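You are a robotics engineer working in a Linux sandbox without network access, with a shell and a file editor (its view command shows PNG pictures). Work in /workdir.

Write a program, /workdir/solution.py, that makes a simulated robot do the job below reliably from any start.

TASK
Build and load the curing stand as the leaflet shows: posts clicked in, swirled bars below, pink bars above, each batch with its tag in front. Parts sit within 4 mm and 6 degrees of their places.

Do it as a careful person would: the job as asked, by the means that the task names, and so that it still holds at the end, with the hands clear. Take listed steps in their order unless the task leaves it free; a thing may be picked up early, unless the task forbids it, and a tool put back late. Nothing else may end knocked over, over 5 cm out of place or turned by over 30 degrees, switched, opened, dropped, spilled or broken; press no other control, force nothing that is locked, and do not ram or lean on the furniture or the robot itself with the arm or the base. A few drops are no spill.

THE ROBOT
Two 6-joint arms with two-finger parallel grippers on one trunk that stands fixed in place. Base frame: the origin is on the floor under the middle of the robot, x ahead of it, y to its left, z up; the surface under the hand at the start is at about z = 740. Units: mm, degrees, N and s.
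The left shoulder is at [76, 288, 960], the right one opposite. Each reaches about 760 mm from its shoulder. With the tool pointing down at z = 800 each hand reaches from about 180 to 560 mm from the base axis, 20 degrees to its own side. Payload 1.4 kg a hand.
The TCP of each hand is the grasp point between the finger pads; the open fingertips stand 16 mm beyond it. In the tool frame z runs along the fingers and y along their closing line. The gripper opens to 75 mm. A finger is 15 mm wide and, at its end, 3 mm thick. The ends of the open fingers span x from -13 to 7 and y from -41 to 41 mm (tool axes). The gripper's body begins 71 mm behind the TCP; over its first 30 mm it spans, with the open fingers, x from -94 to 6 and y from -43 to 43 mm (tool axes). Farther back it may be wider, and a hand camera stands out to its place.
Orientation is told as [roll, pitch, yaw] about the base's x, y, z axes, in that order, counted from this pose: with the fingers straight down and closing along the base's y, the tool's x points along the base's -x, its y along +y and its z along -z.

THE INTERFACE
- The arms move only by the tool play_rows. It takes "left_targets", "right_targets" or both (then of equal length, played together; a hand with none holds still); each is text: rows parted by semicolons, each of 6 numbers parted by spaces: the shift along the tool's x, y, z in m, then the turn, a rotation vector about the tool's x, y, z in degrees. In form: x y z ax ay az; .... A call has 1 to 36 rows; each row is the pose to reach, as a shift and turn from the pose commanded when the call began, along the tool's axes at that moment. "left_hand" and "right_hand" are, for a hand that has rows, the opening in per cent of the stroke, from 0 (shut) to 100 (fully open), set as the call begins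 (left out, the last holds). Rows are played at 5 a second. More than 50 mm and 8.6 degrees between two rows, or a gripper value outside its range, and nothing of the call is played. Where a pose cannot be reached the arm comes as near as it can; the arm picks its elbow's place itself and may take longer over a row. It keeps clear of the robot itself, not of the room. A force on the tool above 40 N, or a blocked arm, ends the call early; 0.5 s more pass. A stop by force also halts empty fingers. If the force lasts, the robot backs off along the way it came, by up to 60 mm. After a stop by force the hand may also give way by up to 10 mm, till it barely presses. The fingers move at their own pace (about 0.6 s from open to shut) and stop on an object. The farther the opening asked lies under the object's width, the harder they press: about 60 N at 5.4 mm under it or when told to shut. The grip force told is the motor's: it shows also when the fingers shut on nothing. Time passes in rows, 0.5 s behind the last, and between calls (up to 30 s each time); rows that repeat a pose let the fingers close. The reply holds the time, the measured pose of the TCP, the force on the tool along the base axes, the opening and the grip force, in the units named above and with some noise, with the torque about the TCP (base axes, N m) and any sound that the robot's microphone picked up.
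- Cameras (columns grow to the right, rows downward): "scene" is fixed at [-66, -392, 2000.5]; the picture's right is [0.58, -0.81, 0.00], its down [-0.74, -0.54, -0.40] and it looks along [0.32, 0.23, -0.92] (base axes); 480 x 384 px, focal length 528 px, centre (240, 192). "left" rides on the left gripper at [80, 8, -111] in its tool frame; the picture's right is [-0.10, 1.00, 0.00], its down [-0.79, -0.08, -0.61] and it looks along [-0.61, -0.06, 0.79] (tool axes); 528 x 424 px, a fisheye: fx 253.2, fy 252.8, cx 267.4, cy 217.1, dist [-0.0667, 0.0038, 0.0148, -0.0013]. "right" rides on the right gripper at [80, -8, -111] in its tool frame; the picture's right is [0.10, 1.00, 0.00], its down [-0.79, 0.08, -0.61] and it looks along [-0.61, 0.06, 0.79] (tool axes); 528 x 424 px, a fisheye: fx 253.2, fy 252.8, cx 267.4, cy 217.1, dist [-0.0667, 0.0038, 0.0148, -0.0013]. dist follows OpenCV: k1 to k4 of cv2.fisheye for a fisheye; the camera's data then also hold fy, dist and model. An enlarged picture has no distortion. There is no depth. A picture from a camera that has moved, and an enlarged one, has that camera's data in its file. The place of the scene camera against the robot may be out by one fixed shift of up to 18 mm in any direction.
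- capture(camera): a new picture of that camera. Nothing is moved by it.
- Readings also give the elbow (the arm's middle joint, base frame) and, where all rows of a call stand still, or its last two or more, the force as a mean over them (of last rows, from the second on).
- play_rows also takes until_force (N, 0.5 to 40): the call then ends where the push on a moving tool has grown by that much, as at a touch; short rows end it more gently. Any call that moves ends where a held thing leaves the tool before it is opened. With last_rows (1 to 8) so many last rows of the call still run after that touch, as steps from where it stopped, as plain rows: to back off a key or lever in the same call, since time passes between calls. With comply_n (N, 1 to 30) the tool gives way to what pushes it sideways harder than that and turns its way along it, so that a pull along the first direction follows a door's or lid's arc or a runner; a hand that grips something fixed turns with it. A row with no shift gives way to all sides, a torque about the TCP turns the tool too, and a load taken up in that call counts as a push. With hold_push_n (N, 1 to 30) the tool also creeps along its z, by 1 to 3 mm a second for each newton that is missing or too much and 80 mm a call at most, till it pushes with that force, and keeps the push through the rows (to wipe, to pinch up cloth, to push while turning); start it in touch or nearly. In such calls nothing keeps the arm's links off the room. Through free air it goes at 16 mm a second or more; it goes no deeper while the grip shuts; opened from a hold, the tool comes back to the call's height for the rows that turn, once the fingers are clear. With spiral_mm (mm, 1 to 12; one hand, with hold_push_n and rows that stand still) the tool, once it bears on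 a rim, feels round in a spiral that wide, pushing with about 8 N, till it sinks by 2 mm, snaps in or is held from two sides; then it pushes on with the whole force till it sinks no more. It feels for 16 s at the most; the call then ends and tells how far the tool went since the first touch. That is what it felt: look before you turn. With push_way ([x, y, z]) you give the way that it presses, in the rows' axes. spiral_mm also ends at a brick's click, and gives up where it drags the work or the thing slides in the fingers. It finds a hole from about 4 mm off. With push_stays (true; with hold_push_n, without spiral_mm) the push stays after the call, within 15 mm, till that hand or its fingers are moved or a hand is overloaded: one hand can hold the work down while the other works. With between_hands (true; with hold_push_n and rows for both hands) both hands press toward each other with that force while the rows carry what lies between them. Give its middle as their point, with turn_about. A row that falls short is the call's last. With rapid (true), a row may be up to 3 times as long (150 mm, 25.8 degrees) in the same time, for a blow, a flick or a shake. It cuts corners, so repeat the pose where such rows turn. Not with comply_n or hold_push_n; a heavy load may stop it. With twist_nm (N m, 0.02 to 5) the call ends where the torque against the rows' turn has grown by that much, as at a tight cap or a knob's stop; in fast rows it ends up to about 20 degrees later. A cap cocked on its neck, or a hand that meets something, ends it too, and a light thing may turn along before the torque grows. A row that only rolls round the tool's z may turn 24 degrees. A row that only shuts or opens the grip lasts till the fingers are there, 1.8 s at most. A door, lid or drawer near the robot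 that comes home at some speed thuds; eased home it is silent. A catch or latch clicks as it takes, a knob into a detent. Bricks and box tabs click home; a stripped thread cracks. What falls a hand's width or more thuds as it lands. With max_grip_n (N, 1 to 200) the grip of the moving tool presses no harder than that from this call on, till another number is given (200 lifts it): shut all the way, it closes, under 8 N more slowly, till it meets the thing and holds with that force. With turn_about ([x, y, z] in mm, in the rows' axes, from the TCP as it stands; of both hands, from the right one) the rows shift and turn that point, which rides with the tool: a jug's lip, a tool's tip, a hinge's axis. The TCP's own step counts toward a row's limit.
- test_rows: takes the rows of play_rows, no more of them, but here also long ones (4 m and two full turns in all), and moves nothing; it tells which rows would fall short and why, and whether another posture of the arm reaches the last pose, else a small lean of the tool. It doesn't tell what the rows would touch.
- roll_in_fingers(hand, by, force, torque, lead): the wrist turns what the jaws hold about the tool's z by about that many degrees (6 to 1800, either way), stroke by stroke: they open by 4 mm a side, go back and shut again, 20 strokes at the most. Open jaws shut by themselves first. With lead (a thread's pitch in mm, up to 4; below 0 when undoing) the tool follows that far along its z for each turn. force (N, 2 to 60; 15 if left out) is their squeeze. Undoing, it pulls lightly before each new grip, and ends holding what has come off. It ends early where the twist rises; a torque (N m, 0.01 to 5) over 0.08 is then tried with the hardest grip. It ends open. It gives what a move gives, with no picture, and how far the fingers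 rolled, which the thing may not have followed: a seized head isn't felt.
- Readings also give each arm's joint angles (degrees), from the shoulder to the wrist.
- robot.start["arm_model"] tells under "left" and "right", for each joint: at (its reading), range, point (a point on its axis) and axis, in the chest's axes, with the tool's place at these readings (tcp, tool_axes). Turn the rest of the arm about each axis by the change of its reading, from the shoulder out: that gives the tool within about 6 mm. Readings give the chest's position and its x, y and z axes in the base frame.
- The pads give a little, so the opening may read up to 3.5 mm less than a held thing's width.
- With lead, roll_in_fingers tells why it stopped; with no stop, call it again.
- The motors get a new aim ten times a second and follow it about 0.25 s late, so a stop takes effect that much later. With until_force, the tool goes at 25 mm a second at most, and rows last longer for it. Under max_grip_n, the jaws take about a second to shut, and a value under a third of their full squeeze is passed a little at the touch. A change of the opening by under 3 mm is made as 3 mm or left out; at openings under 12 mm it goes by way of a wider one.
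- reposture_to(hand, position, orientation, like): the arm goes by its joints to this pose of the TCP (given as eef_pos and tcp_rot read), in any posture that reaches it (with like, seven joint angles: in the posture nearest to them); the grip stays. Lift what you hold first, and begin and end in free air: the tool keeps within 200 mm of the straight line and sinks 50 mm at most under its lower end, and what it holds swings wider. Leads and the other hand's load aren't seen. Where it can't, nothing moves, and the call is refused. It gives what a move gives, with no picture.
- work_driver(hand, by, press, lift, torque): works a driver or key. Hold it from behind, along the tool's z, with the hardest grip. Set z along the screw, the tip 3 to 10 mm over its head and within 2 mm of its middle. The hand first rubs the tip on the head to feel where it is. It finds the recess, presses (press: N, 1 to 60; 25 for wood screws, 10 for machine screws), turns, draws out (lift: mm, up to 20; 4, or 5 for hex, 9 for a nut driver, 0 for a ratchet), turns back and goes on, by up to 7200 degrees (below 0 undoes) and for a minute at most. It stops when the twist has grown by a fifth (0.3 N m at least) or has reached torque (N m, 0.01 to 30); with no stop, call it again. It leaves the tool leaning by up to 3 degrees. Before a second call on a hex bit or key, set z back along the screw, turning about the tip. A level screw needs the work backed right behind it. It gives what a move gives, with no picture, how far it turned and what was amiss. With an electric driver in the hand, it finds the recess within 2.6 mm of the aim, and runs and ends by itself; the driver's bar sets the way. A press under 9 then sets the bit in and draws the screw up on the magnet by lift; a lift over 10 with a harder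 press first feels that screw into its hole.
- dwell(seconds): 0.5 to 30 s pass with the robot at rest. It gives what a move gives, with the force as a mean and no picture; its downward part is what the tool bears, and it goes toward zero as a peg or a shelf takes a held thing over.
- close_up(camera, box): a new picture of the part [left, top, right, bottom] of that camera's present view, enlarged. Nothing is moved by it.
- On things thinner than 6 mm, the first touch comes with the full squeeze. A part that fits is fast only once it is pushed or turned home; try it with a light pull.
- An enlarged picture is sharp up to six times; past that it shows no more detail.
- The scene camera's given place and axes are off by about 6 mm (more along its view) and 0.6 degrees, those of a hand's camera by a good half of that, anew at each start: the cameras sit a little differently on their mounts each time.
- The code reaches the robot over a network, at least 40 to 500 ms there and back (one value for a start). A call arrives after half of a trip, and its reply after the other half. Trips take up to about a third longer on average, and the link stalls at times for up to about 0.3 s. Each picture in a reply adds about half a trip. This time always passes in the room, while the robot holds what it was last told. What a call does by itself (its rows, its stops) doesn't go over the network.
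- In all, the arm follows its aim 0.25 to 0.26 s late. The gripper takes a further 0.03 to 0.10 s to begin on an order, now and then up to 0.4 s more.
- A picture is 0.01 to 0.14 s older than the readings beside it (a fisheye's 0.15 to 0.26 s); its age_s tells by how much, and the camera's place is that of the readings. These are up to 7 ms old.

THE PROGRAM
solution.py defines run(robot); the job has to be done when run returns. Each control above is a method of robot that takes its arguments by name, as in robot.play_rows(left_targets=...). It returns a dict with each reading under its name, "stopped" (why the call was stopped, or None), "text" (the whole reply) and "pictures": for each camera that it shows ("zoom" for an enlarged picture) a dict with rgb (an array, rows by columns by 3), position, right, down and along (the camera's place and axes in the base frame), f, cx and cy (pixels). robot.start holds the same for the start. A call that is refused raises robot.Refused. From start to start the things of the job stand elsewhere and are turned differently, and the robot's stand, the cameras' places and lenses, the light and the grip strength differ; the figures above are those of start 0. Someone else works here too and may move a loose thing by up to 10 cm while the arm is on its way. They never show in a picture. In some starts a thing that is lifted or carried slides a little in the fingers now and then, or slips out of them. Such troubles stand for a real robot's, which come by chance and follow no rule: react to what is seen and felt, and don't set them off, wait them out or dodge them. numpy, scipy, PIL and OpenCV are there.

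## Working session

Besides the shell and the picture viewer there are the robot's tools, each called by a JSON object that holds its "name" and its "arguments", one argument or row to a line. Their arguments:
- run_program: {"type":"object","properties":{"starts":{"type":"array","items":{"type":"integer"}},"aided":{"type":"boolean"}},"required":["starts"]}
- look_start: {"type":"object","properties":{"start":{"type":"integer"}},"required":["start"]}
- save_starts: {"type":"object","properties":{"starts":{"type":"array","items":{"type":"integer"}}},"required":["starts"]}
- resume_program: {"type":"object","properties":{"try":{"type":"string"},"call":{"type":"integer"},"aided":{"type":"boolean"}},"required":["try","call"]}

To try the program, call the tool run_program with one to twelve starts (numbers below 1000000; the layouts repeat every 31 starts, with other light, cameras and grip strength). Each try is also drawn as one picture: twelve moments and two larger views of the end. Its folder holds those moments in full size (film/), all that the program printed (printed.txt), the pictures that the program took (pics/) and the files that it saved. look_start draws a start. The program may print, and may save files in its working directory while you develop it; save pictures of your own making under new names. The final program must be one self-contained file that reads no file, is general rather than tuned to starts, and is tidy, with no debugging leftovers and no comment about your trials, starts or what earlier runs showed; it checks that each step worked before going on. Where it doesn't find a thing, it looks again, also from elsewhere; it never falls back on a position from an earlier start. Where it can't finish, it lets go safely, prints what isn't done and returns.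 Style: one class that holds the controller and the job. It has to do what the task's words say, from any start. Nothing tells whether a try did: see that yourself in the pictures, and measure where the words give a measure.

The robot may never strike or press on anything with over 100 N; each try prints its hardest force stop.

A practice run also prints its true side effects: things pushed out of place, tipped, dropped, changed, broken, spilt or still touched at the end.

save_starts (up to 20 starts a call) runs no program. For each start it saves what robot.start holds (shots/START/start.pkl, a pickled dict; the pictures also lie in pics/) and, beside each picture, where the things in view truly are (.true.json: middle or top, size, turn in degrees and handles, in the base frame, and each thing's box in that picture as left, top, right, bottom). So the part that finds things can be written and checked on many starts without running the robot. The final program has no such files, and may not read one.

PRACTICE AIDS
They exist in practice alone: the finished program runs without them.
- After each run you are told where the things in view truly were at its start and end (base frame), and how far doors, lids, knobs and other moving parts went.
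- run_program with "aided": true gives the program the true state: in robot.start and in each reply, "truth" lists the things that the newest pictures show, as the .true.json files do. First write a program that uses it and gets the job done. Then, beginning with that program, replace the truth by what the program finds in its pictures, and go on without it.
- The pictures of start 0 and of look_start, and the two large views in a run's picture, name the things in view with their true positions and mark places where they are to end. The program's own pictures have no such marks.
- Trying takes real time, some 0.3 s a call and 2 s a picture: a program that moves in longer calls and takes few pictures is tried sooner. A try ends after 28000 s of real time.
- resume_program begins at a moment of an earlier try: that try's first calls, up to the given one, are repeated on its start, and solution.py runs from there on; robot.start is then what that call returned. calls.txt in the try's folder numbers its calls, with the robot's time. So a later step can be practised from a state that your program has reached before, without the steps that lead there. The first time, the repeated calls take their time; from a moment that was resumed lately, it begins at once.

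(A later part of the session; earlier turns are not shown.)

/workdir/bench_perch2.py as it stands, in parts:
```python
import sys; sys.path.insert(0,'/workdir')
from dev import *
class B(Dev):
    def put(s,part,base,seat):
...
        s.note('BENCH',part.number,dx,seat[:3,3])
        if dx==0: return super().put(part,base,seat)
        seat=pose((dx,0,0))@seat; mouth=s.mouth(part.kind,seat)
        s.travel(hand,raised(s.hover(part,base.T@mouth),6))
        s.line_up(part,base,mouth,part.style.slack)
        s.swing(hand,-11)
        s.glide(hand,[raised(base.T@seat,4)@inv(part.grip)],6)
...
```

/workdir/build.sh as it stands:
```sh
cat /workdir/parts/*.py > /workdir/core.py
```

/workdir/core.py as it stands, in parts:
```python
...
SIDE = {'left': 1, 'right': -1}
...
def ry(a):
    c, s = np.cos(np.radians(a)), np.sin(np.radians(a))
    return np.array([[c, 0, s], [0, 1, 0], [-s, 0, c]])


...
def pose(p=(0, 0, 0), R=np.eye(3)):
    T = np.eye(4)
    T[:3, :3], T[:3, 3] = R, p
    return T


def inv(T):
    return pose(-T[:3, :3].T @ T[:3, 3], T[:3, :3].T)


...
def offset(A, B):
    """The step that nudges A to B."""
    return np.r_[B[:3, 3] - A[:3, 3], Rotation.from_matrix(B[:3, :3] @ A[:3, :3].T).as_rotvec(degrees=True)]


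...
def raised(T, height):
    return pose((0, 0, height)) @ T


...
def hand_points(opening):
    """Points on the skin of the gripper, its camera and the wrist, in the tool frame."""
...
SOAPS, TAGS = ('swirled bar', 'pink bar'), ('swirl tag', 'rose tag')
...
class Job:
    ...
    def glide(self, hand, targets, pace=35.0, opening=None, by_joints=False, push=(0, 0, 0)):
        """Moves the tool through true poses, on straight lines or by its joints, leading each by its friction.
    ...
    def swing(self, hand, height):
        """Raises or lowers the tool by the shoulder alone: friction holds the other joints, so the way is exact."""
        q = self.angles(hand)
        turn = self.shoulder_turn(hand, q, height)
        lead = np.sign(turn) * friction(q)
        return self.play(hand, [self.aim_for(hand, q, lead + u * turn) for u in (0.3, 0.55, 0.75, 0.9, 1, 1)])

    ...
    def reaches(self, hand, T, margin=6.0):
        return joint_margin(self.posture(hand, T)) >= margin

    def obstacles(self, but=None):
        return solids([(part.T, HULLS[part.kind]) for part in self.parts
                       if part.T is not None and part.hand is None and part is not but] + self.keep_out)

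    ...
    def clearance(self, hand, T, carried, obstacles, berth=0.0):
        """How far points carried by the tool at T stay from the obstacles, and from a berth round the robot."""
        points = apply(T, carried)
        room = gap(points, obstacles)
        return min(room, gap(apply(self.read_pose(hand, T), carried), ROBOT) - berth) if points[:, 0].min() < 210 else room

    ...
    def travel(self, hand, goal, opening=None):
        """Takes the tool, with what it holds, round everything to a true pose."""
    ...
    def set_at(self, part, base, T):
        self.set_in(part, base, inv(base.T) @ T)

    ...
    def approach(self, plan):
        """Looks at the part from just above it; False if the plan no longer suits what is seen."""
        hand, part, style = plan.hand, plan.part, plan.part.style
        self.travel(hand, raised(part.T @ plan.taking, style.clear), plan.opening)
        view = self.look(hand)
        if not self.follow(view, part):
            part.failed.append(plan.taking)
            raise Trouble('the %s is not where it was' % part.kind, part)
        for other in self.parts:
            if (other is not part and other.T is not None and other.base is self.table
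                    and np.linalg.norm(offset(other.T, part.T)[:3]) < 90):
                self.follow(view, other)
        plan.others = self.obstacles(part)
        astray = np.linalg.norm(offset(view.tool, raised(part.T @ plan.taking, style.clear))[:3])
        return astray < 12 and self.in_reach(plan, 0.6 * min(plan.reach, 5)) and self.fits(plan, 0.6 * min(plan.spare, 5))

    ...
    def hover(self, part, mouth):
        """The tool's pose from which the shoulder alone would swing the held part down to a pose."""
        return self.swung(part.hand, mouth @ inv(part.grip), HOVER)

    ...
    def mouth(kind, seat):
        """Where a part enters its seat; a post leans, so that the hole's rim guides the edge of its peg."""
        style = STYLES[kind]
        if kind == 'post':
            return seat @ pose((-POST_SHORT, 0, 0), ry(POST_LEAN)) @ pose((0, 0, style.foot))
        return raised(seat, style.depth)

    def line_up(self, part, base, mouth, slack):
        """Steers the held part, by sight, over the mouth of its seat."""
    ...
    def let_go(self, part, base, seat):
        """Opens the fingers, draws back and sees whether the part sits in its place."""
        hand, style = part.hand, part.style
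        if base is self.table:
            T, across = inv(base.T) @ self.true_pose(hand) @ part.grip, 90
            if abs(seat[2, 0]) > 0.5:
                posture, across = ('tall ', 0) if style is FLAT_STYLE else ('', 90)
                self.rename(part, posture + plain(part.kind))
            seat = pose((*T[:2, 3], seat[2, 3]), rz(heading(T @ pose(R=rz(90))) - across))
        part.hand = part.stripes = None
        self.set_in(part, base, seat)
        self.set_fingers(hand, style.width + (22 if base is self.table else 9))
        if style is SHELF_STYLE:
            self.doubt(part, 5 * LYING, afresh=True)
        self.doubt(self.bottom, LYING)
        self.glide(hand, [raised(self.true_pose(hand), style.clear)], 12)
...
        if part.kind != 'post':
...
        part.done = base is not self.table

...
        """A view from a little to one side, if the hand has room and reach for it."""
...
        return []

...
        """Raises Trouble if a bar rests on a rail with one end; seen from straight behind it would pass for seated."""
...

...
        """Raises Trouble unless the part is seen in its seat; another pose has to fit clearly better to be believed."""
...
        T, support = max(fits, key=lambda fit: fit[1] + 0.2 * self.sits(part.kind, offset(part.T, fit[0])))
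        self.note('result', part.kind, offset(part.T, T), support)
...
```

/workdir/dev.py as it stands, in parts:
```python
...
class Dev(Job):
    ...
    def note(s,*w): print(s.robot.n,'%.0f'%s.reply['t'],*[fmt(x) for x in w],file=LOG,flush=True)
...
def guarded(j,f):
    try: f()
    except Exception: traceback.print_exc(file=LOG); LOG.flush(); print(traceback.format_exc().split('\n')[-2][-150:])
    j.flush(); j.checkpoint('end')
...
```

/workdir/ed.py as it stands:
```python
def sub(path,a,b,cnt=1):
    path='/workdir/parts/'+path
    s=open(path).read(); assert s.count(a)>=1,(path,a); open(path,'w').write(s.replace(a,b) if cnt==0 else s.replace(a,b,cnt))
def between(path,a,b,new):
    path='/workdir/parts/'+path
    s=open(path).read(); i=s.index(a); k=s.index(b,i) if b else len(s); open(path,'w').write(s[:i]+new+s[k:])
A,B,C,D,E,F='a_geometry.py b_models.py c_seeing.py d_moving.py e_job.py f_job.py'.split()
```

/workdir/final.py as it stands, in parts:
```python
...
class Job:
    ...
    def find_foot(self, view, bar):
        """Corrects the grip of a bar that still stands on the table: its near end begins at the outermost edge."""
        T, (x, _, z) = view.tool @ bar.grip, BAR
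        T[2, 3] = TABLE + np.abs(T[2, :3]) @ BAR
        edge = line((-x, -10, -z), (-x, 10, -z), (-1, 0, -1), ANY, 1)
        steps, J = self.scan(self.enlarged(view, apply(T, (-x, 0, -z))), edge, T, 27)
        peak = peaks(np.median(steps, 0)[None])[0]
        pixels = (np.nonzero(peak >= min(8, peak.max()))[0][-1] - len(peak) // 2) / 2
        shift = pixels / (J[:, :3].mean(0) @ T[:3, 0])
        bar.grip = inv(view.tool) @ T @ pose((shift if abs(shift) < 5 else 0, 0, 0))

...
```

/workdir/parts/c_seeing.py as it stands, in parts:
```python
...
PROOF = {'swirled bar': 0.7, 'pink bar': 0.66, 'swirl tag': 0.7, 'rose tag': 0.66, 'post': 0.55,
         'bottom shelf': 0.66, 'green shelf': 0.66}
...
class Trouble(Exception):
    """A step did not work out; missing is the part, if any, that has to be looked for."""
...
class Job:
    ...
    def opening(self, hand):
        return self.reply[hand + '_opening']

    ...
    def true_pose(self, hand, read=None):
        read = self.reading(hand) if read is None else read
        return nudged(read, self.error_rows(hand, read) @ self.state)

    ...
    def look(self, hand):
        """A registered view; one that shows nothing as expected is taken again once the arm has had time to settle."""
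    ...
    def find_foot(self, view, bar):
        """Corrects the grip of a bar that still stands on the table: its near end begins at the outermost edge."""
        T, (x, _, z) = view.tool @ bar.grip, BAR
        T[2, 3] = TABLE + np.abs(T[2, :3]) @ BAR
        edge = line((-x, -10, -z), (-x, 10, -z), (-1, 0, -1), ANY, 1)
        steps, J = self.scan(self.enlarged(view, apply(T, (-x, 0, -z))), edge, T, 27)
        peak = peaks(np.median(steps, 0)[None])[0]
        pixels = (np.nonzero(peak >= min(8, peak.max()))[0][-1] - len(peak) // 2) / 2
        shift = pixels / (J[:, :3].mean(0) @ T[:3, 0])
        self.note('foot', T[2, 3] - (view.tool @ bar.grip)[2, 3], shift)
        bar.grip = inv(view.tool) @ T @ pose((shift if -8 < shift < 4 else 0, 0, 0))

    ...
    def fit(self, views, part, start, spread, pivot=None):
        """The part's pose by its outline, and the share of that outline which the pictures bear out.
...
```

```bash
cd /workdir && cp -r parts parts_bak22 && cat > e49.py <<'EOF'
from ed import *
sub(C,"shift if abs(shift) < 5 else 0","shift if -8 < shift < 4 else 0")
sub(F,"""        view = self.look(hand)
        if part.kind != 'post':
            self.check_seat(view, part)
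        part.done = base is not self.table

    def check_seat(self, view, part):
        \"\"\"Raises Trouble unless the part is seen in its seat; another pose has to fit clearly better to be believed.\"\"\"
        fits = [self.fit([view], part, part.T, spread) for spread in ((1, 1, 0.5, 0.5, 1, 1), (2, 2, 4, 4, 4, 3))]
""","""        views = [self.look(hand)]
        if part.kind in SOAPS and base is not self.table:
            views += self.side_views(hand)
            self.check_pocket(views, part)
        if part.kind != 'post':
            self.check_seat(views, part)
        part.done = base is not self.table

    def side_views(self, hand):
        \"\"\"A view from a little to one side, if the hand has room and reach for it.\"\"\"
        start, points = self.true_pose(hand), hand_points(round(self.opening(hand)))
        for y, z in product((50, -50, 30, -30), (10, 0)):
            way = [pose((0, share * y * SIDE[hand], z)) @ start for share in (0.5, 1)]
            if all(self.reaches(hand, T, 2) and self.clearance(hand, T, points, self.obstacles()) > 8 for T in way):
                self.glide(hand, way[1:], 20)
                return [self.look(hand)]
        return []

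    def check_pocket(self, views, bar):
        \"\"\"Raises Trouble if a bar rests on a rail with one end; seen from straight behind it would pass for seated.\"\"\"
        seated = self.fit(views, bar, bar.T, (1.3, 1, 0.3, 0.3, 0.3, 1))[1]
        perches = [bar.T @ pose((end * x, 0, 4.3), ry(-7 * end)) for end, x in product((1, -1), (2, 7))]
        T, support = max((self.fit(views, bar, T, (1.5, 1, 0.3, 0.5, 0.5, 1)) for T in perches), key=lambda fit: fit[1])
        self.note('pocket', bar.kind, len(views), seated, support - seated, offset(bar.T, T))
        if support > max(seated, PROOF[bar.kind]):
            self.set_at(bar, bar.base, T)
            raise Trouble('the %s rests on a rail' % bar.kind)

    def check_seat(self, views, part):
        \"\"\"Raises Trouble unless the part is seen in its seat; another pose has to fit clearly better to be believed.\"\"\"
        fits = [self.fit(views, part, part.T, spread) for spread in ((1, 1, 0.5, 0.5, 1, 1), (2, 2, 4, 4, 4, 3))]
""")
EOF
python3 e49.py && sh build.sh && grep -n "check_seat" parts/*.py && cat > solution.py <<'EOF'
import sys; sys.path.insert(0,'/workdir')
from dev import *
class B(Dev):
    def put(s,part,base,seat):
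        if not hasattr(s,'rng'): s.rng=np.random.default_rng(int(s.robot.start['pictures']['left']['rgb'].sum())%2**31); s.seen=set()
        if 'bar' not in part.kind or part.number in s.seen: return super().put(part,base,seat)
        s.seen.add(part.number)
        dx=s.rng.choice([0,0,0,0,0,0,0,0,0,0,-5.5,5.5,-8,8]); hand=part.hand
        s.note('BENCH',part.number,dx,seat[:3,3])
        if dx==0: return super().put(part,base,seat)
        seat=pose((dx,0,0))@seat; mouth=s.mouth(part.kind,seat)
        s.travel(hand,raised(s.hover(part,base.T@mouth),6))
        s.line_up(part,base,mouth,part.style.slack)
        s.swing(hand,-11)
        s.glide(hand,[raised(base.T@seat,4)@inv(part.grip)],6)
def run(robot):
    j=B(robot); guarded(j,j.work)
EOF
cp solution.py bench_perch2.py; rm -f runs/0[0-6]*/v*.pkl runs/0[0-6]*/o*.jpg; df -h /workdir | tail -1
```

```text
parts/f_job.py:471:            self.check_seat(views, part)
parts/f_job.py:494:    def check_seat(self, views, part):
/dev/vda        252G   57G   25G  70% /bash: /bin/rm: Argument list too long
```

{"name": "run_program", "arguments": {
  "starts": [258,261,262,264,265,266,267,268,269,270,271,272]
}}

```text
start 258: the program ran to its end; ended at 1871 s after 1213 calls; force stops 0; side effects: none; picture: runs/081_start258/film.png
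truly, at the start (base frame, mm): bottom slatted shelf middle [409.0, -64.0, 748.0], turned -91.0 degrees; green-ended shelf middle [257.0, -63.0, 748.0], turned -90.0 degrees; swirled soap bar middle [215.0, 218.0, 770.0], turned -94.0 degrees; swirled soap bar middle [272.0, 199.0, 770.0], turned -86.0 degrees; swirled soap bar middle [322.0, 215.0, 770.0], turned -94.0 degrees; swirled soap bar middle [398.0, 168.0, 770.0], turned -97.0 degrees; swirled soap bar middle [454.0, 184.0, 770.0], turned -86.0 degrees; swirled soap bar middle [522.0, 218.0, 770.0], turned -103.0 degrees; batch tag middle [527.0, 63.0, 764.0], turned -87.0 degrees; rose clay soap bar middle [204.0, -304.0, 770.0], turned -80.0 degrees; rose clay soap bar middle [282.0, -354.0, 770.0], turned -93.0 degrees; rose clay soap bar middle [335.0, -329.0, 770.0], turned -93.0 degrees; rose clay soap bar middle [399.0, -309.0, 770.0], turned -98.0 degrees; rose clay soap bar middle [462.0, -358.0, 770.0], turned -93.0 degrees; rose clay soap bar middle [568.0, -310.0, 770.0], turned -91.0 degrees; batch tag middle [541.0, -207.0, 764.0], turned -87.0 degrees
truly, at the end (base frame, mm): bottom slatted shelf middle [409.0, -64.0, 748.0], turned -91.0 degrees; green-ended shelf middle [409.0, -64.0, 851.0], turned -91.0 degrees; swirled soap bar middle [414.0, -185.0, 778.0], turned -180.0 degrees; swirled soap bar middle [415.0, -136.0, 778.0], turned 180.0 degrees; swirled soap bar middle [416.0, -87.0, 778.0], turned -1.0 degrees; swirled soap bar middle [418.0, -39.0, 778.0], turned 178.0 degrees; swirled soap bar middle [416.0, 8.0, 778.0], turned -1.0 degrees; swirled soap bar middle [418.0, 58.0, 778.0], turned 179.0 degrees; batch tag middle [352.0, -62.0, 763.0], turned -91.0 degrees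; rose clay soap bar middle [417.0, -183.0, 880.0], turned 180.0 degrees; rose clay soap bar middle [417.0, 55.0, 880.0], turned 0.0 degrees; rose clay soap bar middle [417.0, 7.0, 880.0], turned -1.0 degrees; rose clay soap bar middle [419.0, -40.0, 880.0], turned -1.0 degrees; rose clay soap bar middle [418.0, -87.0, 880.0], turned 0.0 degrees; rose clay soap bar middle [416.0, -135.0, 880.0], turned 0.0 degrees; batch tag middle [351.0, -64.0, 865.0], turned -91.0 degrees
The stand is built and loaded.

start 261: the program ran to its end; ended at 1775 s after 831 calls; force stops 0; side effects: none; picture: runs/081_start261/film.png
truly, at the start (base frame, mm): bottom slatted shelf middle [425.0, 80.0, 748.0], turned -88.0 degrees; green-ended shelf middle [257.0, 89.0, 748.0], turned -87.0 degrees; swirled soap bar middle [204.0, 344.0, 770.0], turned -87.0 degrees; swirled soap bar middle [269.0, 360.0, 770.0], turned -94.0 degrees; swirled soap bar middle [317.0, 329.0, 770.0], turned -88.0 degrees; swirled soap bar middle [391.0, 328.0, 770.0], turned -79.0 degrees; swirled soap bar middle [462.0, 345.0, 770.0], turned -95.0 degrees; swirled soap bar middle [534.0, 353.0, 770.0], turned -71.0 degrees; batch tag middle [539.0, 208.0, 764.0], turned -90.0 degrees; rose clay soap bar middle [197.0, -191.0, 770.0], turned -103.0 degrees; rose clay soap bar middle [259.0, -202.0, 770.0], turned -83.0 degrees; rose clay soap bar middle [324.0, -192.0, 770.0], turned -107.0 degrees; rose clay soap bar middle [388.0, -199.0, 770.0], turned -96.0 degrees; rose clay soap bar middle [444.0, -180.0, 770.0], turned -78.0 degrees; rose clay soap bar middle [528.0, -160.0, 770.0], turned -88.0 degrees; batch tag middle [539.0, -62.0, 764.0], turned -90.0 degrees
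truly, at the end (base frame, mm): bottom slatted shelf middle [425.0, 80.0, 748.0], turned -88.0 degrees; green-ended shelf middle [425.0, 79.0, 851.0], turned -88.0 degrees; swirled soap bar middle [438.0, 9.0, 778.0], turned -178.0 degrees; swirled soap bar middle [439.0, -39.0, 778.0], turned -178.0 degrees; swirled soap bar middle [437.0, 55.0, 778.0], turned 2.0 degrees; swirled soap bar middle [431.0, 104.0, 778.0], turned 2.0 degrees; swirled soap bar middle [431.0, 152.0, 778.0], turned -178.0 degrees; swirled soap bar middle [428.0, 201.0, 778.0], turned 2.0 degrees; batch tag middle [368.0, 79.0, 763.0], turned -88.0 degrees; rose clay soap bar middle [440.0, -41.0, 880.0], turned 3.0 degrees; rose clay soap bar middle [427.0, 199.0, 880.0], turned 2.0 degrees; rose clay soap bar middle [431.0, 152.0, 880.0], turned 3.0 degrees; rose clay soap bar middle [435.0, 55.0, 880.0], turned -177.0 degrees; rose clay soap bar middle [433.0, 104.0, 880.0], turned -178.0 degrees; rose clay soap bar middle [437.0, 8.0, 880.0], turned -177.0 degrees; batch tag middle [368.0, 76.0, 865.0], turned -88.0 degrees
The stand is built and loaded.

start 262: the program ran to its end; ended at 1387 s after 775 calls; force stops 0; side effects: none; picture: runs/081_start262/film.png
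truly, at the start (base frame, mm): bottom slatted shelf middle [416.0, 87.0, 748.0], turned -88.0 degrees; green-ended shelf middle [244.0, 87.0, 748.0], turned -86.0 degrees; swirled soap bar middle [192.0, 326.0, 770.0], turned -73.0 degrees; swirled soap bar middle [276.0, 326.0, 770.0], turned -97.0 degrees; swirled soap bar middle [339.0, 369.0, 770.0], turned -85.0 degrees; swirled soap bar middle [405.0, 330.0, 770.0], turned -91.0 degrees; swirled soap bar middle [450.0, 331.0, 770.0], turned -89.0 degrees; swirled soap bar middle [563.0, 356.0, 770.0], turned -79.0 degrees; batch tag middle [550.0, 218.0, 764.0], turned -92.0 degrees; rose clay soap bar middle [200.0, -209.0, 770.0], turned -97.0 degrees; rose clay soap bar middle [257.0, -175.0, 770.0], turned -102.0 degrees; rose clay soap bar middle [326.0, -174.0, 770.0], turned -77.0 degrees; rose clay soap bar middle [390.0, -196.0, 770.0], turned -99.0 degrees; rose clay soap bar middle [459.0, -191.0, 770.0], turned -93.0 degrees; rose clay soap bar middle [580.0, -174.0, 770.0], turned -125.0 degrees; batch tag middle [541.0, -52.0, 764.0], turned -92.0 degrees
truly, at the end (base frame, mm): bottom slatted shelf middle [416.0, 87.0, 748.0], turned -88.0 degrees; green-ended shelf middle [416.0, 87.0, 851.0], turned -88.0 degrees; swirled soap bar middle [421.0, 209.0, 778.0], turned 3.0 degrees; swirled soap bar middle [428.0, -32.0, 778.0], turned -178.0 degrees; swirled soap bar middle [428.0, 15.0, 778.0], turned 2.0 degrees; swirled soap bar middle [423.0, 64.0, 778.0], turned 2.0 degrees; swirled soap bar middle [423.0, 112.0, 778.0], turned 1.0 degrees; swirled soap bar middle [420.0, 161.0, 778.0], turned 2.0 degrees; batch tag middle [359.0, 86.0, 763.0], turned -88.0 degrees; rose clay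 soap bar middle [424.0, 112.0, 880.0], turned 3.0 degrees; rose clay soap bar middle [420.0, 208.0, 880.0], turned 3.0 degrees; rose clay soap bar middle [421.0, 160.0, 880.0], turned 2.0 degrees; rose clay soap bar middle [425.0, 63.0, 880.0], turned -178.0 degrees; rose clay soap bar middle [428.0, 16.0, 880.0], turned -178.0 degrees; rose clay soap bar middle [430.0, -33.0, 880.0], turned -178.0 degrees; batch tag middle [359.0, 84.0, 865.0], turned -87.0 degrees
The stand is built and loaded.

start 264: the program ran to its end; ended at 1403 s after 777 calls; force stops 0; side effects: none; picture: runs/081_start264/film.png
truly, at the start (base frame, mm): bottom slatted shelf middle [414.0, 80.0, 748.0], turned -90.0 degrees; green-ended shelf middle [246.0, 69.0, 748.0], turned -91.0 degrees; swirled soap bar middle [206.0, 312.0, 770.0], turned -80.0 degrees; swirled soap bar middle [280.0, 351.0, 770.0], turned -96.0 degrees; swirled soap bar middle [335.0, 351.0, 770.0], turned -93.0 degrees; swirled soap bar middle [384.0, 310.0, 770.0], turned -91.0 degrees; swirled soap bar middle [443.0, 351.0, 770.0], turned -105.0 degrees; swirled soap bar middle [505.0, 355.0, 770.0], turned -102.0 degrees; batch tag middle [526.0, 224.0, 764.0], turned -91.0 degrees; rose clay soap bar middle [203.0, -174.0, 770.0], turned -67.0 degrees; rose clay soap bar middle [270.0, -168.0, 770.0], turned -92.0 degrees; rose clay soap bar middle [332.0, -181.0, 770.0], turned -80.0 degrees; rose clay soap bar middle [390.0, -170.0, 770.0], turned -88.0 degrees; rose clay soap bar middle [449.0, -157.0, 770.0], turned -70.0 degrees; rose clay soap bar middle [522.0, -190.0, 770.0], turned -105.0 degrees; batch tag middle [520.0, -46.0, 764.0], turned -91.0 degrees
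truly, at the end (base frame, mm): bottom slatted shelf middle [415.0, 80.0, 748.0], turned -90.0 degrees; green-ended shelf middle [416.0, 79.0, 851.0], turned -90.0 degrees; swirled soap bar middle [424.0, -42.0, 778.0], turned 180.0 degrees; swirled soap bar middle [422.0, 9.0, 778.0], turned 180.0 degrees; swirled soap bar middle [423.0, 55.0, 778.0], turned 0.0 degrees; swirled soap bar middle [423.0, 104.0, 778.0], turned -1.0 degrees; swirled soap bar middle [424.0, 152.0, 778.0], turned 180.0 degrees; swirled soap bar middle [423.0, 200.0, 778.0], turned 179.0 degrees; batch tag middle [358.0, 81.0, 763.0], turned -90.0 degrees; rose clay soap bar middle [424.0, -40.0, 880.0], turned -180.0 degrees; rose clay soap bar middle [424.0, 199.0, 880.0], turned 0.0 degrees; rose clay soap bar middle [424.0, 151.0, 880.0], turned 0.0 degrees; rose clay soap bar middle [425.0, 102.0, 880.0], turned 180.0 degrees; rose clay soap bar middle [423.0, 55.0, 880.0], turned 180.0 degrees; rose clay soap bar middle [426.0, 6.0, 880.0], turned 179.0 degrees; batch tag middle [359.0, 78.0, 865.0], turned -90.0 degrees
The stand is built and loaded.

start 265: the program ran to its end; ended at 2039 s after 1007 calls; force stops 0; side effects: none; picture: runs/081_start265/film.png
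truly, at the start (base frame, mm): bottom slatted shelf middle [456.0, 21.0, 748.0], turned -87.0 degrees; green-ended shelf middle [279.0, 32.0, 748.0], turned -85.0 degrees; swirled soap bar middle [192.0, 290.0, 770.0], turned -79.0 degrees; swirled soap bar middle [274.0, 278.0, 770.0], turned -81.0 degrees; swirled soap bar middle [332.0, 288.0, 770.0], turned -94.0 degrees; swirled soap bar middle [392.0, 292.0, 770.0], turned -72.0 degrees; swirled soap bar middle [465.0, 287.0, 770.0], turned -90.0 degrees; swirled soap bar middle [555.0, 287.0, 770.0], turned -122.0 degrees; batch tag middle [575.0, 169.0, 764.0], turned -90.0 degrees; rose clay soap bar middle [188.0, -266.0, 770.0], turned -100.0 degrees; rose clay soap bar middle [277.0, -246.0, 770.0], turned -99.0 degrees; rose clay soap bar middle [340.0, -243.0, 770.0], turned -90.0 degrees; rose clay soap bar middle [397.0, -244.0, 770.0], turned -82.0 degrees; rose clay soap bar middle [454.0, -227.0, 770.0], turned -93.0 degrees; rose clay soap bar middle [538.0, -254.0, 770.0], turned -69.0 degrees; batch tag middle [573.0, -101.0, 764.0], turned -90.0 degrees
truly, at the end (base frame, mm): bottom slatted shelf middle [456.0, 21.0, 748.0], turned -87.0 degrees; green-ended shelf middle [457.0, 21.0, 851.0], turned -87.0 degrees; swirled soap bar middle [459.0, 141.0, 778.0], turned 3.0 degrees; swirled soap bar middle [471.0, -99.0, 778.0], turned 3.0 degrees; swirled soap bar middle [469.0, -51.0, 778.0], turned -177.0 degrees; swirled soap bar middle [467.0, -4.0, 778.0], turned 3.0 degrees; swirled soap bar middle [464.0, 47.0, 778.0], turned 3.0 degrees; swirled soap bar middle [460.0, 93.0, 778.0], turned -177.0 degrees; batch tag middle [400.0, 19.0, 763.0], turned -87.0 degrees; rose clay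 soap bar middle [470.0, -99.0, 880.0], turned -177.0 degrees; rose clay soap bar middle [460.0, 141.0, 880.0], turned 3.0 degrees; rose clay soap bar middle [463.0, 94.0, 880.0], turned 3.0 degrees; rose clay soap bar middle [464.0, 46.0, 880.0], turned 3.0 degrees; rose clay soap bar middle [467.0, -4.0, 880.0], turned -177.0 degrees; rose clay soap bar middle [469.0, -50.0, 880.0], turned 3.0 degrees; batch tag middle [400.0, 19.0, 865.0], turned -87.0 degrees
The stand is built and loaded.

start 266: the program ran to its end; ended at 1646 s after 908 calls; force stops 0; side effects: none; picture: runs/081_start266/film.png
truly, at the start (base frame, mm): bottom slatted shelf middle [417.0, -61.0, 748.0], turned -89.0 degrees; green-ended shelf middle [251.0, -86.0, 748.0], turned -91.0 degrees; swirled soap bar middle [197.0, 154.0, 770.0], turned -92.0 degrees; swirled soap bar middle [264.0, 172.0, 770.0], turned -70.0 degrees; swirled soap bar middle [329.0, 197.0, 770.0], turned -88.0 degrees; swirled soap bar middle [402.0, 201.0, 770.0], turned -95.0 degrees; swirled soap bar middle [458.0, 196.0, 770.0], turned -94.0 degrees; swirled soap bar middle [518.0, 173.0, 770.0], turned -87.0 degrees; batch tag middle [526.0, 55.0, 764.0], turned -90.0 degrees; rose clay soap bar middle [204.0, -344.0, 770.0], turned -98.0 degrees; rose clay soap bar middle [258.0, -338.0, 770.0], turned -95.0 degrees; rose clay soap bar middle [327.0, -364.0, 770.0], turned -82.0 degrees; rose clay soap bar middle [394.0, -304.0, 770.0], turned -76.0 degrees; rose clay soap bar middle [456.0, -327.0, 770.0], turned -87.0 degrees; rose clay soap bar middle [526.0, -338.0, 770.0], turned -110.0 degrees; batch tag middle [527.0, -215.0, 764.0], turned -90.0 degrees
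truly, at the end (base frame, mm): bottom slatted shelf middle [417.0, -62.0, 748.0], turned -89.0 degrees; green-ended shelf middle [417.0, -62.0, 851.0], turned -89.0 degrees; swirled soap bar middle [424.0, 58.0, 778.0], turned 1.0 degrees; swirled soap bar middle [428.0, -181.0, 778.0], turned -179.0 degrees; swirled soap bar middle [426.0, -135.0, 778.0], turned -179.0 degrees; swirled soap bar middle [426.0, -86.0, 778.0], turned 1.0 degrees; swirled soap bar middle [425.0, -37.0, 778.0], turned 1.0 degrees; swirled soap bar middle [424.0, 11.0, 778.0], turned 2.0 degrees; batch tag middle [361.0, -62.0, 763.0], turned -89.0 degrees; rose clay soap bar middle [428.0, -181.0, 880.0], turned -179.0 degrees; rose clay soap bar middle [426.0, 58.0, 880.0], turned 2.0 degrees; rose clay soap bar middle [425.0, 12.0, 880.0], turned 2.0 degrees; rose clay soap bar middle [424.0, -37.0, 880.0], turned 2.0 degrees; rose clay soap bar middle [426.0, -86.0, 880.0], turned -179.0 degrees; rose clay soap bar middle [426.0, -133.0, 880.0], turned -178.0 degrees; batch tag middle [361.0, -62.0, 865.0], turned -89.0 degrees
The stand is built and loaded.

start 267: the program ran to its end; ended at 2168 s after 987 calls; force stops 0; side effects: none; picture: runs/081_start267/film.png
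truly, at the start (base frame, mm): bottom slatted shelf middle [465.0, -56.0, 748.0], turned -87.0 degrees; green-ended shelf middle [287.0, -65.0, 748.0], turned -90.0 degrees; swirled soap bar middle [249.0, 203.0, 770.0], turned -75.0 degrees; swirled soap bar middle [314.0, 196.0, 770.0], turned -75.0 degrees; swirled soap bar middle [391.0, 192.0, 770.0], turned -85.0 degrees; swirled soap bar middle [452.0, 177.0, 770.0], turned -94.0 degrees; swirled soap bar middle [500.0, 191.0, 770.0], turned -90.0 degrees; swirled soap bar middle [602.0, 206.0, 770.0], turned -68.0 degrees; batch tag middle [586.0, 66.0, 764.0], turned -90.0 degrees; rose clay soap bar middle [324.0, -418.0, 770.0], turned -89.0 degrees; rose clay soap bar middle [319.0, -313.0, 770.0], turned -92.0 degrees; rose clay soap bar middle [379.0, -302.0, 770.0], turned -77.0 degrees; rose clay soap bar middle [448.0, -329.0, 770.0], turned -86.0 degrees; rose clay soap bar middle [508.0, -334.0, 770.0], turned -80.0 degrees; rose clay soap bar middle [575.0, -347.0, 770.0], turned -106.0 degrees; batch tag middle [585.0, -204.0, 764.0], turned -90.0 degrees
truly, at the end (base frame, mm): bottom slatted shelf middle [466.0, -56.0, 748.0], turned -87.0 degrees; green-ended shelf middle [466.0, -56.0, 851.0], turned -87.0 degrees; swirled soap bar middle [481.0, -176.0, 778.0], turned -177.0 degrees; swirled soap bar middle [480.0, -128.0, 778.0], turned -177.0 degrees; swirled soap bar middle [470.0, 66.0, 778.0], turned 3.0 degrees; swirled soap bar middle [472.0, 16.0, 778.0], turned -177.0 degrees; swirled soap bar middle [473.0, -31.0, 778.0], turned 3.0 degrees; swirled soap bar middle [475.0, -79.0, 778.0], turned 3.0 degrees; batch tag middle [409.0, -58.0, 763.0], turned -87.0 degrees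; rose clay soap bar middle [469.0, 63.0, 880.0], turned 3.0 degrees; rose clay soap bar middle [477.0, -128.0, 880.0], turned -177.0 degrees; rose clay soap bar middle [481.0, -176.0, 880.0], turned 3.0 degrees; rose clay soap bar middle [471.0, 16.0, 880.0], turned -177.0 degrees; rose clay soap bar middle [475.0, -81.0, 880.0], turned -177.0 degrees; rose clay soap bar middle [473.0, -34.0, 880.0], turned -177.0 degrees; batch tag middle [410.0, -58.0, 865.0], turned -88.0 degrees
The stand is built and loaded.

start 268: the program ran to its end; ended at 1615 s after 808 calls; force stops 0; side effects: none; picture: runs/081_start268/film.png
truly, at the start (base frame, mm): bottom slatted shelf middle [452.0, 27.0, 748.0], turned 89.0 degrees; green-ended shelf middle [284.0, 10.0, 748.0], turned -90.0 degrees; swirled soap bar middle [245.0, 270.0, 770.0], turned -99.0 degrees; swirled soap bar middle [316.0, 301.0, 770.0], turned -95.0 degrees; swirled soap bar middle [381.0, 309.0, 770.0], turned -82.0 degrees; swirled soap bar middle [435.0, 295.0, 770.0], turned -95.0 degrees; swirled soap bar middle [500.0, 307.0, 770.0], turned -88.0 degrees; swirled soap bar middle [584.0, 281.0, 770.0], turned -109.0 degrees; batch tag middle [559.0, 172.0, 764.0], turned -87.0 degrees; rose clay soap bar middle [261.0, -278.0, 770.0], turned -84.0 degrees; rose clay soap bar middle [328.0, -246.0, 770.0], turned -94.0 degrees; rose clay soap bar middle [387.0, -210.0, 770.0], turned -95.0 degrees; rose clay soap bar middle [450.0, -205.0, 770.0], turned -87.0 degrees; rose clay soap bar middle [501.0, -253.0, 770.0], turned -91.0 degrees; rose clay soap bar middle [570.0, -235.0, 770.0], turned -68.0 degrees; batch tag middle [574.0, -97.0, 764.0], turned -87.0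 degrees
truly, at the end (base frame, mm): bottom slatted shelf middle [455.0, 27.0, 748.0], turned -92.0 degrees; green-ended shelf middle [455.0, 27.0, 851.0], turned -92.0 degrees; swirled soap bar middle [461.0, -93.0, 778.0], turned 178.0 degrees; swirled soap bar middle [460.0, -45.0, 778.0], turned 178.0 degrees; swirled soap bar middle [463.0, 3.0, 778.0], turned -2.0 degrees; swirled soap bar middle [462.0, 51.0, 778.0], turned 178.0 degrees; swirled soap bar middle [466.0, 99.0, 778.0], turned -2.0 degrees; swirled soap bar middle [468.0, 146.0, 778.0], turned 178.0 degrees; batch tag middle [399.0, 29.0, 763.0], turned -92.0 degrees; rose clay soap bar middle [469.0, 147.0, 880.0], turned -1.0 degrees; rose clay soap bar middle [466.0, 99.0, 880.0], turned -2.0 degrees; rose clay soap bar middle [465.0, 51.0, 880.0], turned 178.0 degrees; rose clay soap bar middle [463.0, 2.0, 880.0], turned 179.0 degrees; rose clay soap bar middle [462.0, -45.0, 880.0], turned 179.0 degrees; rose clay soap bar middle [461.0, -93.0, 880.0], turned 178.0 degrees; batch tag middle [399.0, 28.0, 865.0], turned -92.0 degrees
The stand is built and loaded.

start 269: the program ran to its end; ended at 1631 s after 815 calls; force stops 0; side effects: none; picture: runs/081_start269/film.png
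truly, at the start (base frame, mm): bottom slatted shelf middle [403.0, 20.0, 748.0], turned -90.0 degrees; green-ended shelf middle [251.0, 40.0, 748.0], turned -90.0 degrees; swirled soap bar middle [190.0, 305.0, 770.0], turned -85.0 degrees; swirled soap bar middle [277.0, 313.0, 770.0], turned -103.0 degrees; swirled soap bar middle [334.0, 275.0, 770.0], turned -88.0 degrees; swirled soap bar middle [391.0, 271.0, 770.0], turned -85.0 degrees; swirled soap bar middle [454.0, 295.0, 770.0], turned -91.0 degrees; swirled soap bar middle [543.0, 313.0, 770.0], turned -83.0 degrees; batch tag middle [533.0, 175.0, 764.0], turned -89.0 degrees; rose clay soap bar middle [208.0, -210.0, 770.0], turned -117.0 degrees; rose clay soap bar middle [276.0, -218.0, 770.0], turned -91.0 degrees; rose clay soap bar middle [326.0, -262.0, 770.0], turned -98.0 degrees; rose clay soap bar middle [390.0, -251.0, 770.0], turned -97.0 degrees; rose clay soap bar middle [447.0, -219.0, 770.0], turned -85.0 degrees; rose clay soap bar middle [527.0, -231.0, 770.0], turned -103.0 degrees; batch tag middle [539.0, -95.0, 764.0], turned -89.0 degrees
truly, at the end (base frame, mm): bottom slatted shelf middle [403.0, 20.0, 748.0], turned -90.0 degrees; green-ended shelf middle [404.0, 20.0, 851.0], turned -90.0 degrees; swirled soap bar middle [412.0, 140.0, 778.0], turned 179.0 degrees; swirled soap bar middle [413.0, -100.0, 778.0], turned 179.0 degrees; swirled soap bar middle [412.0, -53.0, 778.0], turned 0.0 degrees; swirled soap bar middle [414.0, -5.0, 778.0], turned -1.0 degrees; swirled soap bar middle [413.0, 44.0, 778.0], turned 0.0 degrees; swirled soap bar middle [411.0, 93.0, 778.0], turned -1.0 degrees; batch tag middle [347.0, 21.0, 763.0], turned -90.0 degrees; rose clay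 soap bar middle [412.0, 141.0, 880.0], turned 1.0 degrees; rose clay soap bar middle [413.0, 92.0, 880.0], turned 0.0 degrees; rose clay soap bar middle [412.0, 43.0, 880.0], turned -180.0 degrees; rose clay soap bar middle [412.0, -5.0, 880.0], turned 0.0 degrees; rose clay soap bar middle [410.0, -53.0, 880.0], turned 0.0 degrees; rose clay soap bar middle [410.0, -100.0, 880.0], turned -180.0 degrees; batch tag middle [347.0, 19.0, 865.0], turned -90.0 degrees
The stand is built and loaded.

start 270: the program ran to its end; ended at 8344 s after 16647 calls; force stops 1, the hardest at 52 N; side effects: cr swirl0 is still touched; cr swirl5 is still touched; picture: runs/081_start270/film.png
truly, at the start (base frame, mm): bottom slatted shelf middle [403.0, 40.0, 748.0], turned -91.0 degrees; green-ended shelf middle [230.0, 20.0, 748.0], turned -90.0 degrees; swirled soap bar middle [195.0, 292.0, 770.0], turned -92.0 degrees; swirled soap bar middle [244.0, 257.0, 770.0], turned -87.0 degrees; swirled soap bar middle [305.0, 278.0, 770.0], turned -81.0 degrees; swirled soap bar middle [393.0, 297.0, 770.0], turned -78.0 degrees; swirled soap bar middle [452.0, 284.0, 770.0], turned -90.0 degrees; swirled soap bar middle [517.0, 311.0, 770.0], turned -88.0 degrees; batch tag middle [528.0, 166.0, 764.0], turned -91.0 degrees; rose clay soap bar middle [306.0, -323.0, 770.0], turned -104.0 degrees; rose clay soap bar middle [224.0, -234.0, 770.0], turned -88.0 degrees; rose clay soap bar middle [307.0, -213.0, 770.0], turned -74.0 degrees; rose clay soap bar middle [390.0, -217.0, 770.0], turned -65.0 degrees; rose clay soap bar middle [451.0, -213.0, 770.0], turned -88.0 degrees; rose clay soap bar middle [529.0, -257.0, 770.0], turned -92.0 degrees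; batch tag middle [522.0, -104.0, 764.0], turned -91.0 degrees
truly, at the end (base frame, mm): bottom slatted shelf middle [346.0, 32.0, 748.0], turned -78.0 degrees; green-ended shelf middle [212.0, 16.0, 748.0], turned -85.0 degrees; swirled soap bar middle [327.0, 152.0, 814.0], turned 11.0 degrees; swirled soap bar middle [380.0, -83.0, 778.0], turned 13.0 degrees; swirled soap bar middle [370.0, -37.0, 778.0], turned 12.0 degrees; swirled soap bar middle [361.0, 11.0, 778.0], turned 13.0 degrees; swirled soap bar middle [352.0, 57.0, 778.0], turned 12.0 degrees; swirled soap bar middle [336.0, 112.0, 771.0], turned 10.0 degrees; batch tag middle [528.0, 166.0, 764.0], turned -91.0 degrees; rose clay soap bar middle [306.0, -323.0, 770.0], turned -104.0 degrees; rose clay soap bar middle [224.0, -234.0, 770.0], turned -88.0 degrees; rose clay soap bar middle [307.0, -213.0, 770.0], turned -74.0 degrees; rose clay soap bar middle [390.0, -217.0, 770.0], turned -65.0 degrees; rose clay soap bar middle [451.0, -213.0, 770.0], turned -88.0 degrees; rose clay soap bar middle [529.0, -257.0, 770.0], turned -92.0 degrees; batch tag middle [522.0, -104.0, 764.0], turned -91.0 degrees
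Stopped because the swirled bar does not go in. Not in place: swirled bar (1), swirl tag (1), post (4), green shelf (1), pink bar (6), rose tag (1).

start 271: the program ran to its end; ended at 1540 s after 750 calls; force stops 0; side effects: none; picture: runs/081_start271/film.png
truly, at the start (base frame, mm): bottom slatted shelf middle [465.0, 95.0, 748.0], turned -90.0 degrees; green-ended shelf middle [300.0, 74.0, 748.0], turned -94.0 degrees; swirled soap bar middle [263.0, 310.0, 770.0], turned -89.0 degrees; swirled soap bar middle [330.0, 369.0, 770.0], turned -87.0 degrees; swirled soap bar middle [383.0, 330.0, 770.0], turned -81.0 degrees; swirled soap bar middle [450.0, 355.0, 770.0], turned -82.0 degrees; swirled soap bar middle [512.0, 326.0, 770.0], turned -86.0 degrees; swirled soap bar middle [586.0, 316.0, 770.0], turned -67.0 degrees; batch tag middle [574.0, 204.0, 764.0], turned -84.0 degrees; rose clay soap bar middle [251.0, -218.0, 770.0], turned -60.0 degrees; rose clay soap bar middle [325.0, -199.0, 770.0], turned -87.0 degrees; rose clay soap bar middle [374.0, -165.0, 770.0], turned -90.0 degrees; rose clay soap bar middle [436.0, -145.0, 770.0], turned -98.0 degrees; rose clay soap bar middle [488.0, -149.0, 770.0], turned -85.0 degrees; rose clay soap bar middle [543.0, -180.0, 770.0], turned -91.0 degrees; batch tag middle [602.0, -65.0, 764.0], turned -84.0 degrees
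truly, at the end (base frame, mm): bottom slatted shelf middle [465.0, 95.0, 748.0], turned -91.0 degrees; green-ended shelf middle [466.0, 95.0, 851.0], turned -91.0 degrees; swirled soap bar middle [473.0, -25.0, 778.0], turned -1.0 degrees; swirled soap bar middle [473.0, 23.0, 778.0], turned -1.0 degrees; swirled soap bar middle [475.0, 70.0, 778.0], turned -1.0 degrees; swirled soap bar middle [475.0, 119.0, 778.0], turned 0.0 degrees; swirled soap bar middle [474.0, 167.0, 778.0], turned -1.0 degrees; swirled soap bar middle [476.0, 215.0, 778.0], turned -1.0 degrees; batch tag middle [409.0, 96.0, 763.0], turned -91.0 degrees; rose clay soap bar middle [477.0, 214.0, 880.0], turned 0.0 degrees; rose clay soap bar middle [475.0, 168.0, 880.0], turned 0.0 degrees; rose clay soap bar middle [475.0, 118.0, 880.0], turned 0.0 degrees; rose clay soap bar middle [473.0, 72.0, 880.0], turned 180.0 degrees; rose clay soap bar middle [474.0, 24.0, 880.0], turned -180.0 degrees; rose clay soap bar middle [474.0, -25.0, 880.0], turned 180.0 degrees; batch tag middle [410.0, 94.0, 865.0], turned -91.0 degrees
The stand is built and loaded.

start 272: the program ran to its end; ended at 1293 s after 742 calls; force stops 0; side effects: none; picture: runs/081_start272/film.png
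truly, at the start (base frame, mm): bottom slatted shelf middle [405.0, -28.0, 748.0], turned -89.0 degrees; green-ended shelf middle [242.0, -25.0, 748.0], turned -91.0 degrees; swirled soap bar middle [213.0, 265.0, 770.0], turned -88.0 degrees; swirled soap bar middle [273.0, 227.0, 770.0], turned -77.0 degrees; swirled soap bar middle [330.0, 226.0, 770.0], turned -87.0 degrees; swirled soap bar middle [388.0, 237.0, 770.0], turned -108.0 degrees; swirled soap bar middle [450.0, 237.0, 770.0], turned -84.0 degrees; swirled soap bar middle [551.0, 243.0, 770.0], turned -71.0 degrees; batch tag middle [516.0, 121.0, 764.0], turned -90.0 degrees; rose clay soap bar middle [218.0, -265.0, 770.0], turned -99.0 degrees; rose clay soap bar middle [273.0, -279.0, 770.0], turned -91.0 degrees; rose clay soap bar middle [338.0, -312.0, 770.0], turned -92.0 degrees; rose clay soap bar middle [386.0, -261.0, 770.0], turned -87.0 degrees; rose clay soap bar middle [456.0, -317.0, 770.0], turned -87.0 degrees; rose clay soap bar middle [507.0, -312.0, 770.0], turned -95.0 degrees; batch tag middle [515.0, -149.0, 764.0], turned -90.0 degrees
truly, at the end (base frame, mm): bottom slatted shelf middle [404.0, -28.0, 748.0], turned -89.0 degrees; green-ended shelf middle [404.0, -28.0, 851.0], turned -89.0 degrees; swirled soap bar middle [412.0, -101.0, 778.0], turned -179.0 degrees; swirled soap bar middle [413.0, -149.0, 778.0], turned -179.0 degrees; swirled soap bar middle [411.0, -51.0, 778.0], turned 1.0 degrees; swirled soap bar middle [411.0, -4.0, 778.0], turned -179.0 degrees; swirled soap bar middle [412.0, 43.0, 778.0], turned 1.0 degrees; swirled soap bar middle [410.0, 92.0, 778.0], turned 1.0 degrees; batch tag middle [347.0, -29.0, 763.0], turned -89.0 degrees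; rose clay soap bar middle [411.0, 93.0, 880.0], turned -179.0 degrees; rose clay soap bar middle [411.0, 44.0, 880.0], turned 1.0 degrees; rose clay soap bar middle [411.0, -4.0, 880.0], turned -178.0 degrees; rose clay soap bar middle [412.0, -52.0, 880.0], turned 2.0 degrees; rose clay soap bar middle [414.0, -99.0, 880.0], turned -179.0 degrees; rose clay soap bar middle [415.0, -148.0, 880.0], turned -179.0 degrees; batch tag middle [348.0, -28.0, 865.0], turned -89.0 degrees
The stand is built and loaded.
```

```bash
cd /workdir && cp final_077.py solution.py && R=runs/081_start270 && grep -E "plan|refound|TROUBLE|STOP|BENCH|pocket|result|BLOCKED|GIVEUP| foot " $R/log.txt | cut -c1-125 | head -60; echo; grep -h " pocket " runs/081_*/log.txt | awk '{print $4, $6, ($8>0?"perch":"seat")}' | sort | uniq -c; grep -h " pocket " runs/081_*/log.txt | awk '$8>-0.07 && $8<0.07' | cut -c1-110; grep -c BENCH runs/081_*/log.txt | head -0; for r in runs/081_*; do echo $r $(awk '$3=="BENCH" && $5!=0' $r/log.txt | wc -l) $(grep -c "rests on a rail" $r/log.txt) $(grep -c TROUBLE $r/log.txt); done
```

```text
23 71 plan swirled bar 8 left turn 0 0 tilt 20.00 lean 0 at [0.00 0.00 13.0] open 38 spare 8 [5.0 5.8] J3 147.15
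34 110 foot 0.43 0.15
35 113 BENCH 8 0.00 [0.00 -120.0 38.0]
55 147 pocket swirled bar 2 0.90 -0.11 [0.23 0.43 3.5 0.36 8.5 0.31]
55 147 result swirled bar [-0.02 0.24 -0.73 -0.27 -1.17 0.27] 0.93
55 147 plan swirled bar 12 left turn 0 0 tilt 10.00 lean 0 at [0.00 0.00 13.0] open 52 spare 8 [11.9 20.0] J3 131.63
63 165 foot 0.96 0.85
64 168 BENCH 12 0.00 [0.00 -72.0 38.0]
82 198 pocket swirled bar 2 0.92 -0.13 [1.77 0.79 3.4 0.02 -7.2 0.63]
82 198 result swirled bar [-1.31 0.33 -0.04 0.20 -0.37 -0.30] 0.93
82 198 plan swirled bar 11 left turn 0 0 tilt 10.00 lean 0 at [0.00 0.00 13.0] open 48 spare 8 [10.0 11.4] J3 109.88
90 215 foot 1.84 -0.00
91 218 BENCH 11 5.50 [0.00 -24.0 38.0]
112 250 pocket swirled bar 2 0.67 0.25 [4.6 -0.47 4.2 -0.18 -7.5 0.04]
112 250 TROUBLE the swirled bar rests on a rail
114 254 plan swirled bar 11 left turn 0 0 tilt 10.00 lean 0 at [0.00 0.00 13.0] open 41 spare 8 [6.5 6.9] J3 79.66
138 290 pocket swirled bar 2 0.88 -0.12 [4.1 0.96 3.7 -0.32 -7.5 1.28]
138 290 result swirled bar [0.16 1.15 0.28 1.05 -0.63 0.28] 0.91
138 290 plan swirled bar 9 left turn 0 0 tilt 10.00 lean 0 at [0.00 0.00 13.0] open 52 spare 8 [12.0 14.5] J3 91.26
145 306 foot 1.77 0.42
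146 308 BENCH 9 0.00 [0.00 24.0 38.0]
161 334 pocket swirled bar 2 0.93 -0.23 [0.28 -0.57 3.8 -0.06 6.6 -0.73]
161 334 result swirled bar [1.74 -0.96 0.18 0.45 -0.17 -0.09] 0.93
161 334 plan swirled bar 10 left turn 0 0 tilt 10.00 lean 0 at [0.00 0.00 13.0] open 52 spare 8 [11.9 20.0] J3 66.16
168 349 foot 5.92 0.68
169 352 BENCH 10 0.00 [0.00 72.0 38.0]
193 387 pocket swirled bar 2 0.66 -0.09 [0.19 1.19 4.1 0.01 7.9 0.09]
193 387 result swirled bar [-1.72 1.23 -0.21 -0.10 -0.59 0.32] 0.64
193 387 plan swirled bar 7 left turn 180 0 tilt 0.00 lean 14 at [0.00 0.00 22.0] open 41 spare 2 [3.4 20.0] J3 143.29
195 398 plan swirled bar 7 left turn 0 0 tilt 10.00 lean -14 at [0.00 0.00 22.0] open 41 spare 2 [3.1 20.0] J3 143.37
210 442 foot 2.16 1.04
211 445 BENCH 7 0.00 [0.00 120.0 38.0]
283 548 STOP stopped in row 6 (left hand): the arm was blocked (hand on something outside); the commanded pose is now the mea
332 612 STOP stopped in row 6 (left hand): the arm was blocked (hand on something outside); the commanded pose is now the mea
422 734 TROUBLE the bottom shelf is not where it was
447 773 TROUBLE the bottom shelf is not where it was
467 811 STOP stopped in row 3 (left hand): the force on the tool passed its limit at 52 N (the readings are from after the st
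486 819 TROUBLE the bottom shelf is not where it was
3715 2328 TROUBLE the swirled bar does not go in
6928 3831 TROUBLE the swirled bar does not go in
10141 5326 TROUBLE the swirled bar does not go in
13354 6809 TROUBLE the swirled bar does not go in
16567 8305 TROUBLE the swirled bar does not go in
16567 8305 GIVEUP the swirled bar does not go in

     16 pink 2 perch
     66 pink 2 seat
     19 swirled 2 perch
     71 swirled 2 seat
runs/081_start258 4 4 4
runs/081_start261 2 2 2
runs/081_start262 4 4 4
runs/081_start264 4 4 4
runs/081_start265 5 5 7
runs/081_start266 5 4 5
runs/081_start267 4 4 10
runs/081_start268 1 1 2
runs/081_start269 4 4 5
runs/081_start270 1 1 9
runs/081_start271 1 1 1
runs/081_start272 1 1 2
```

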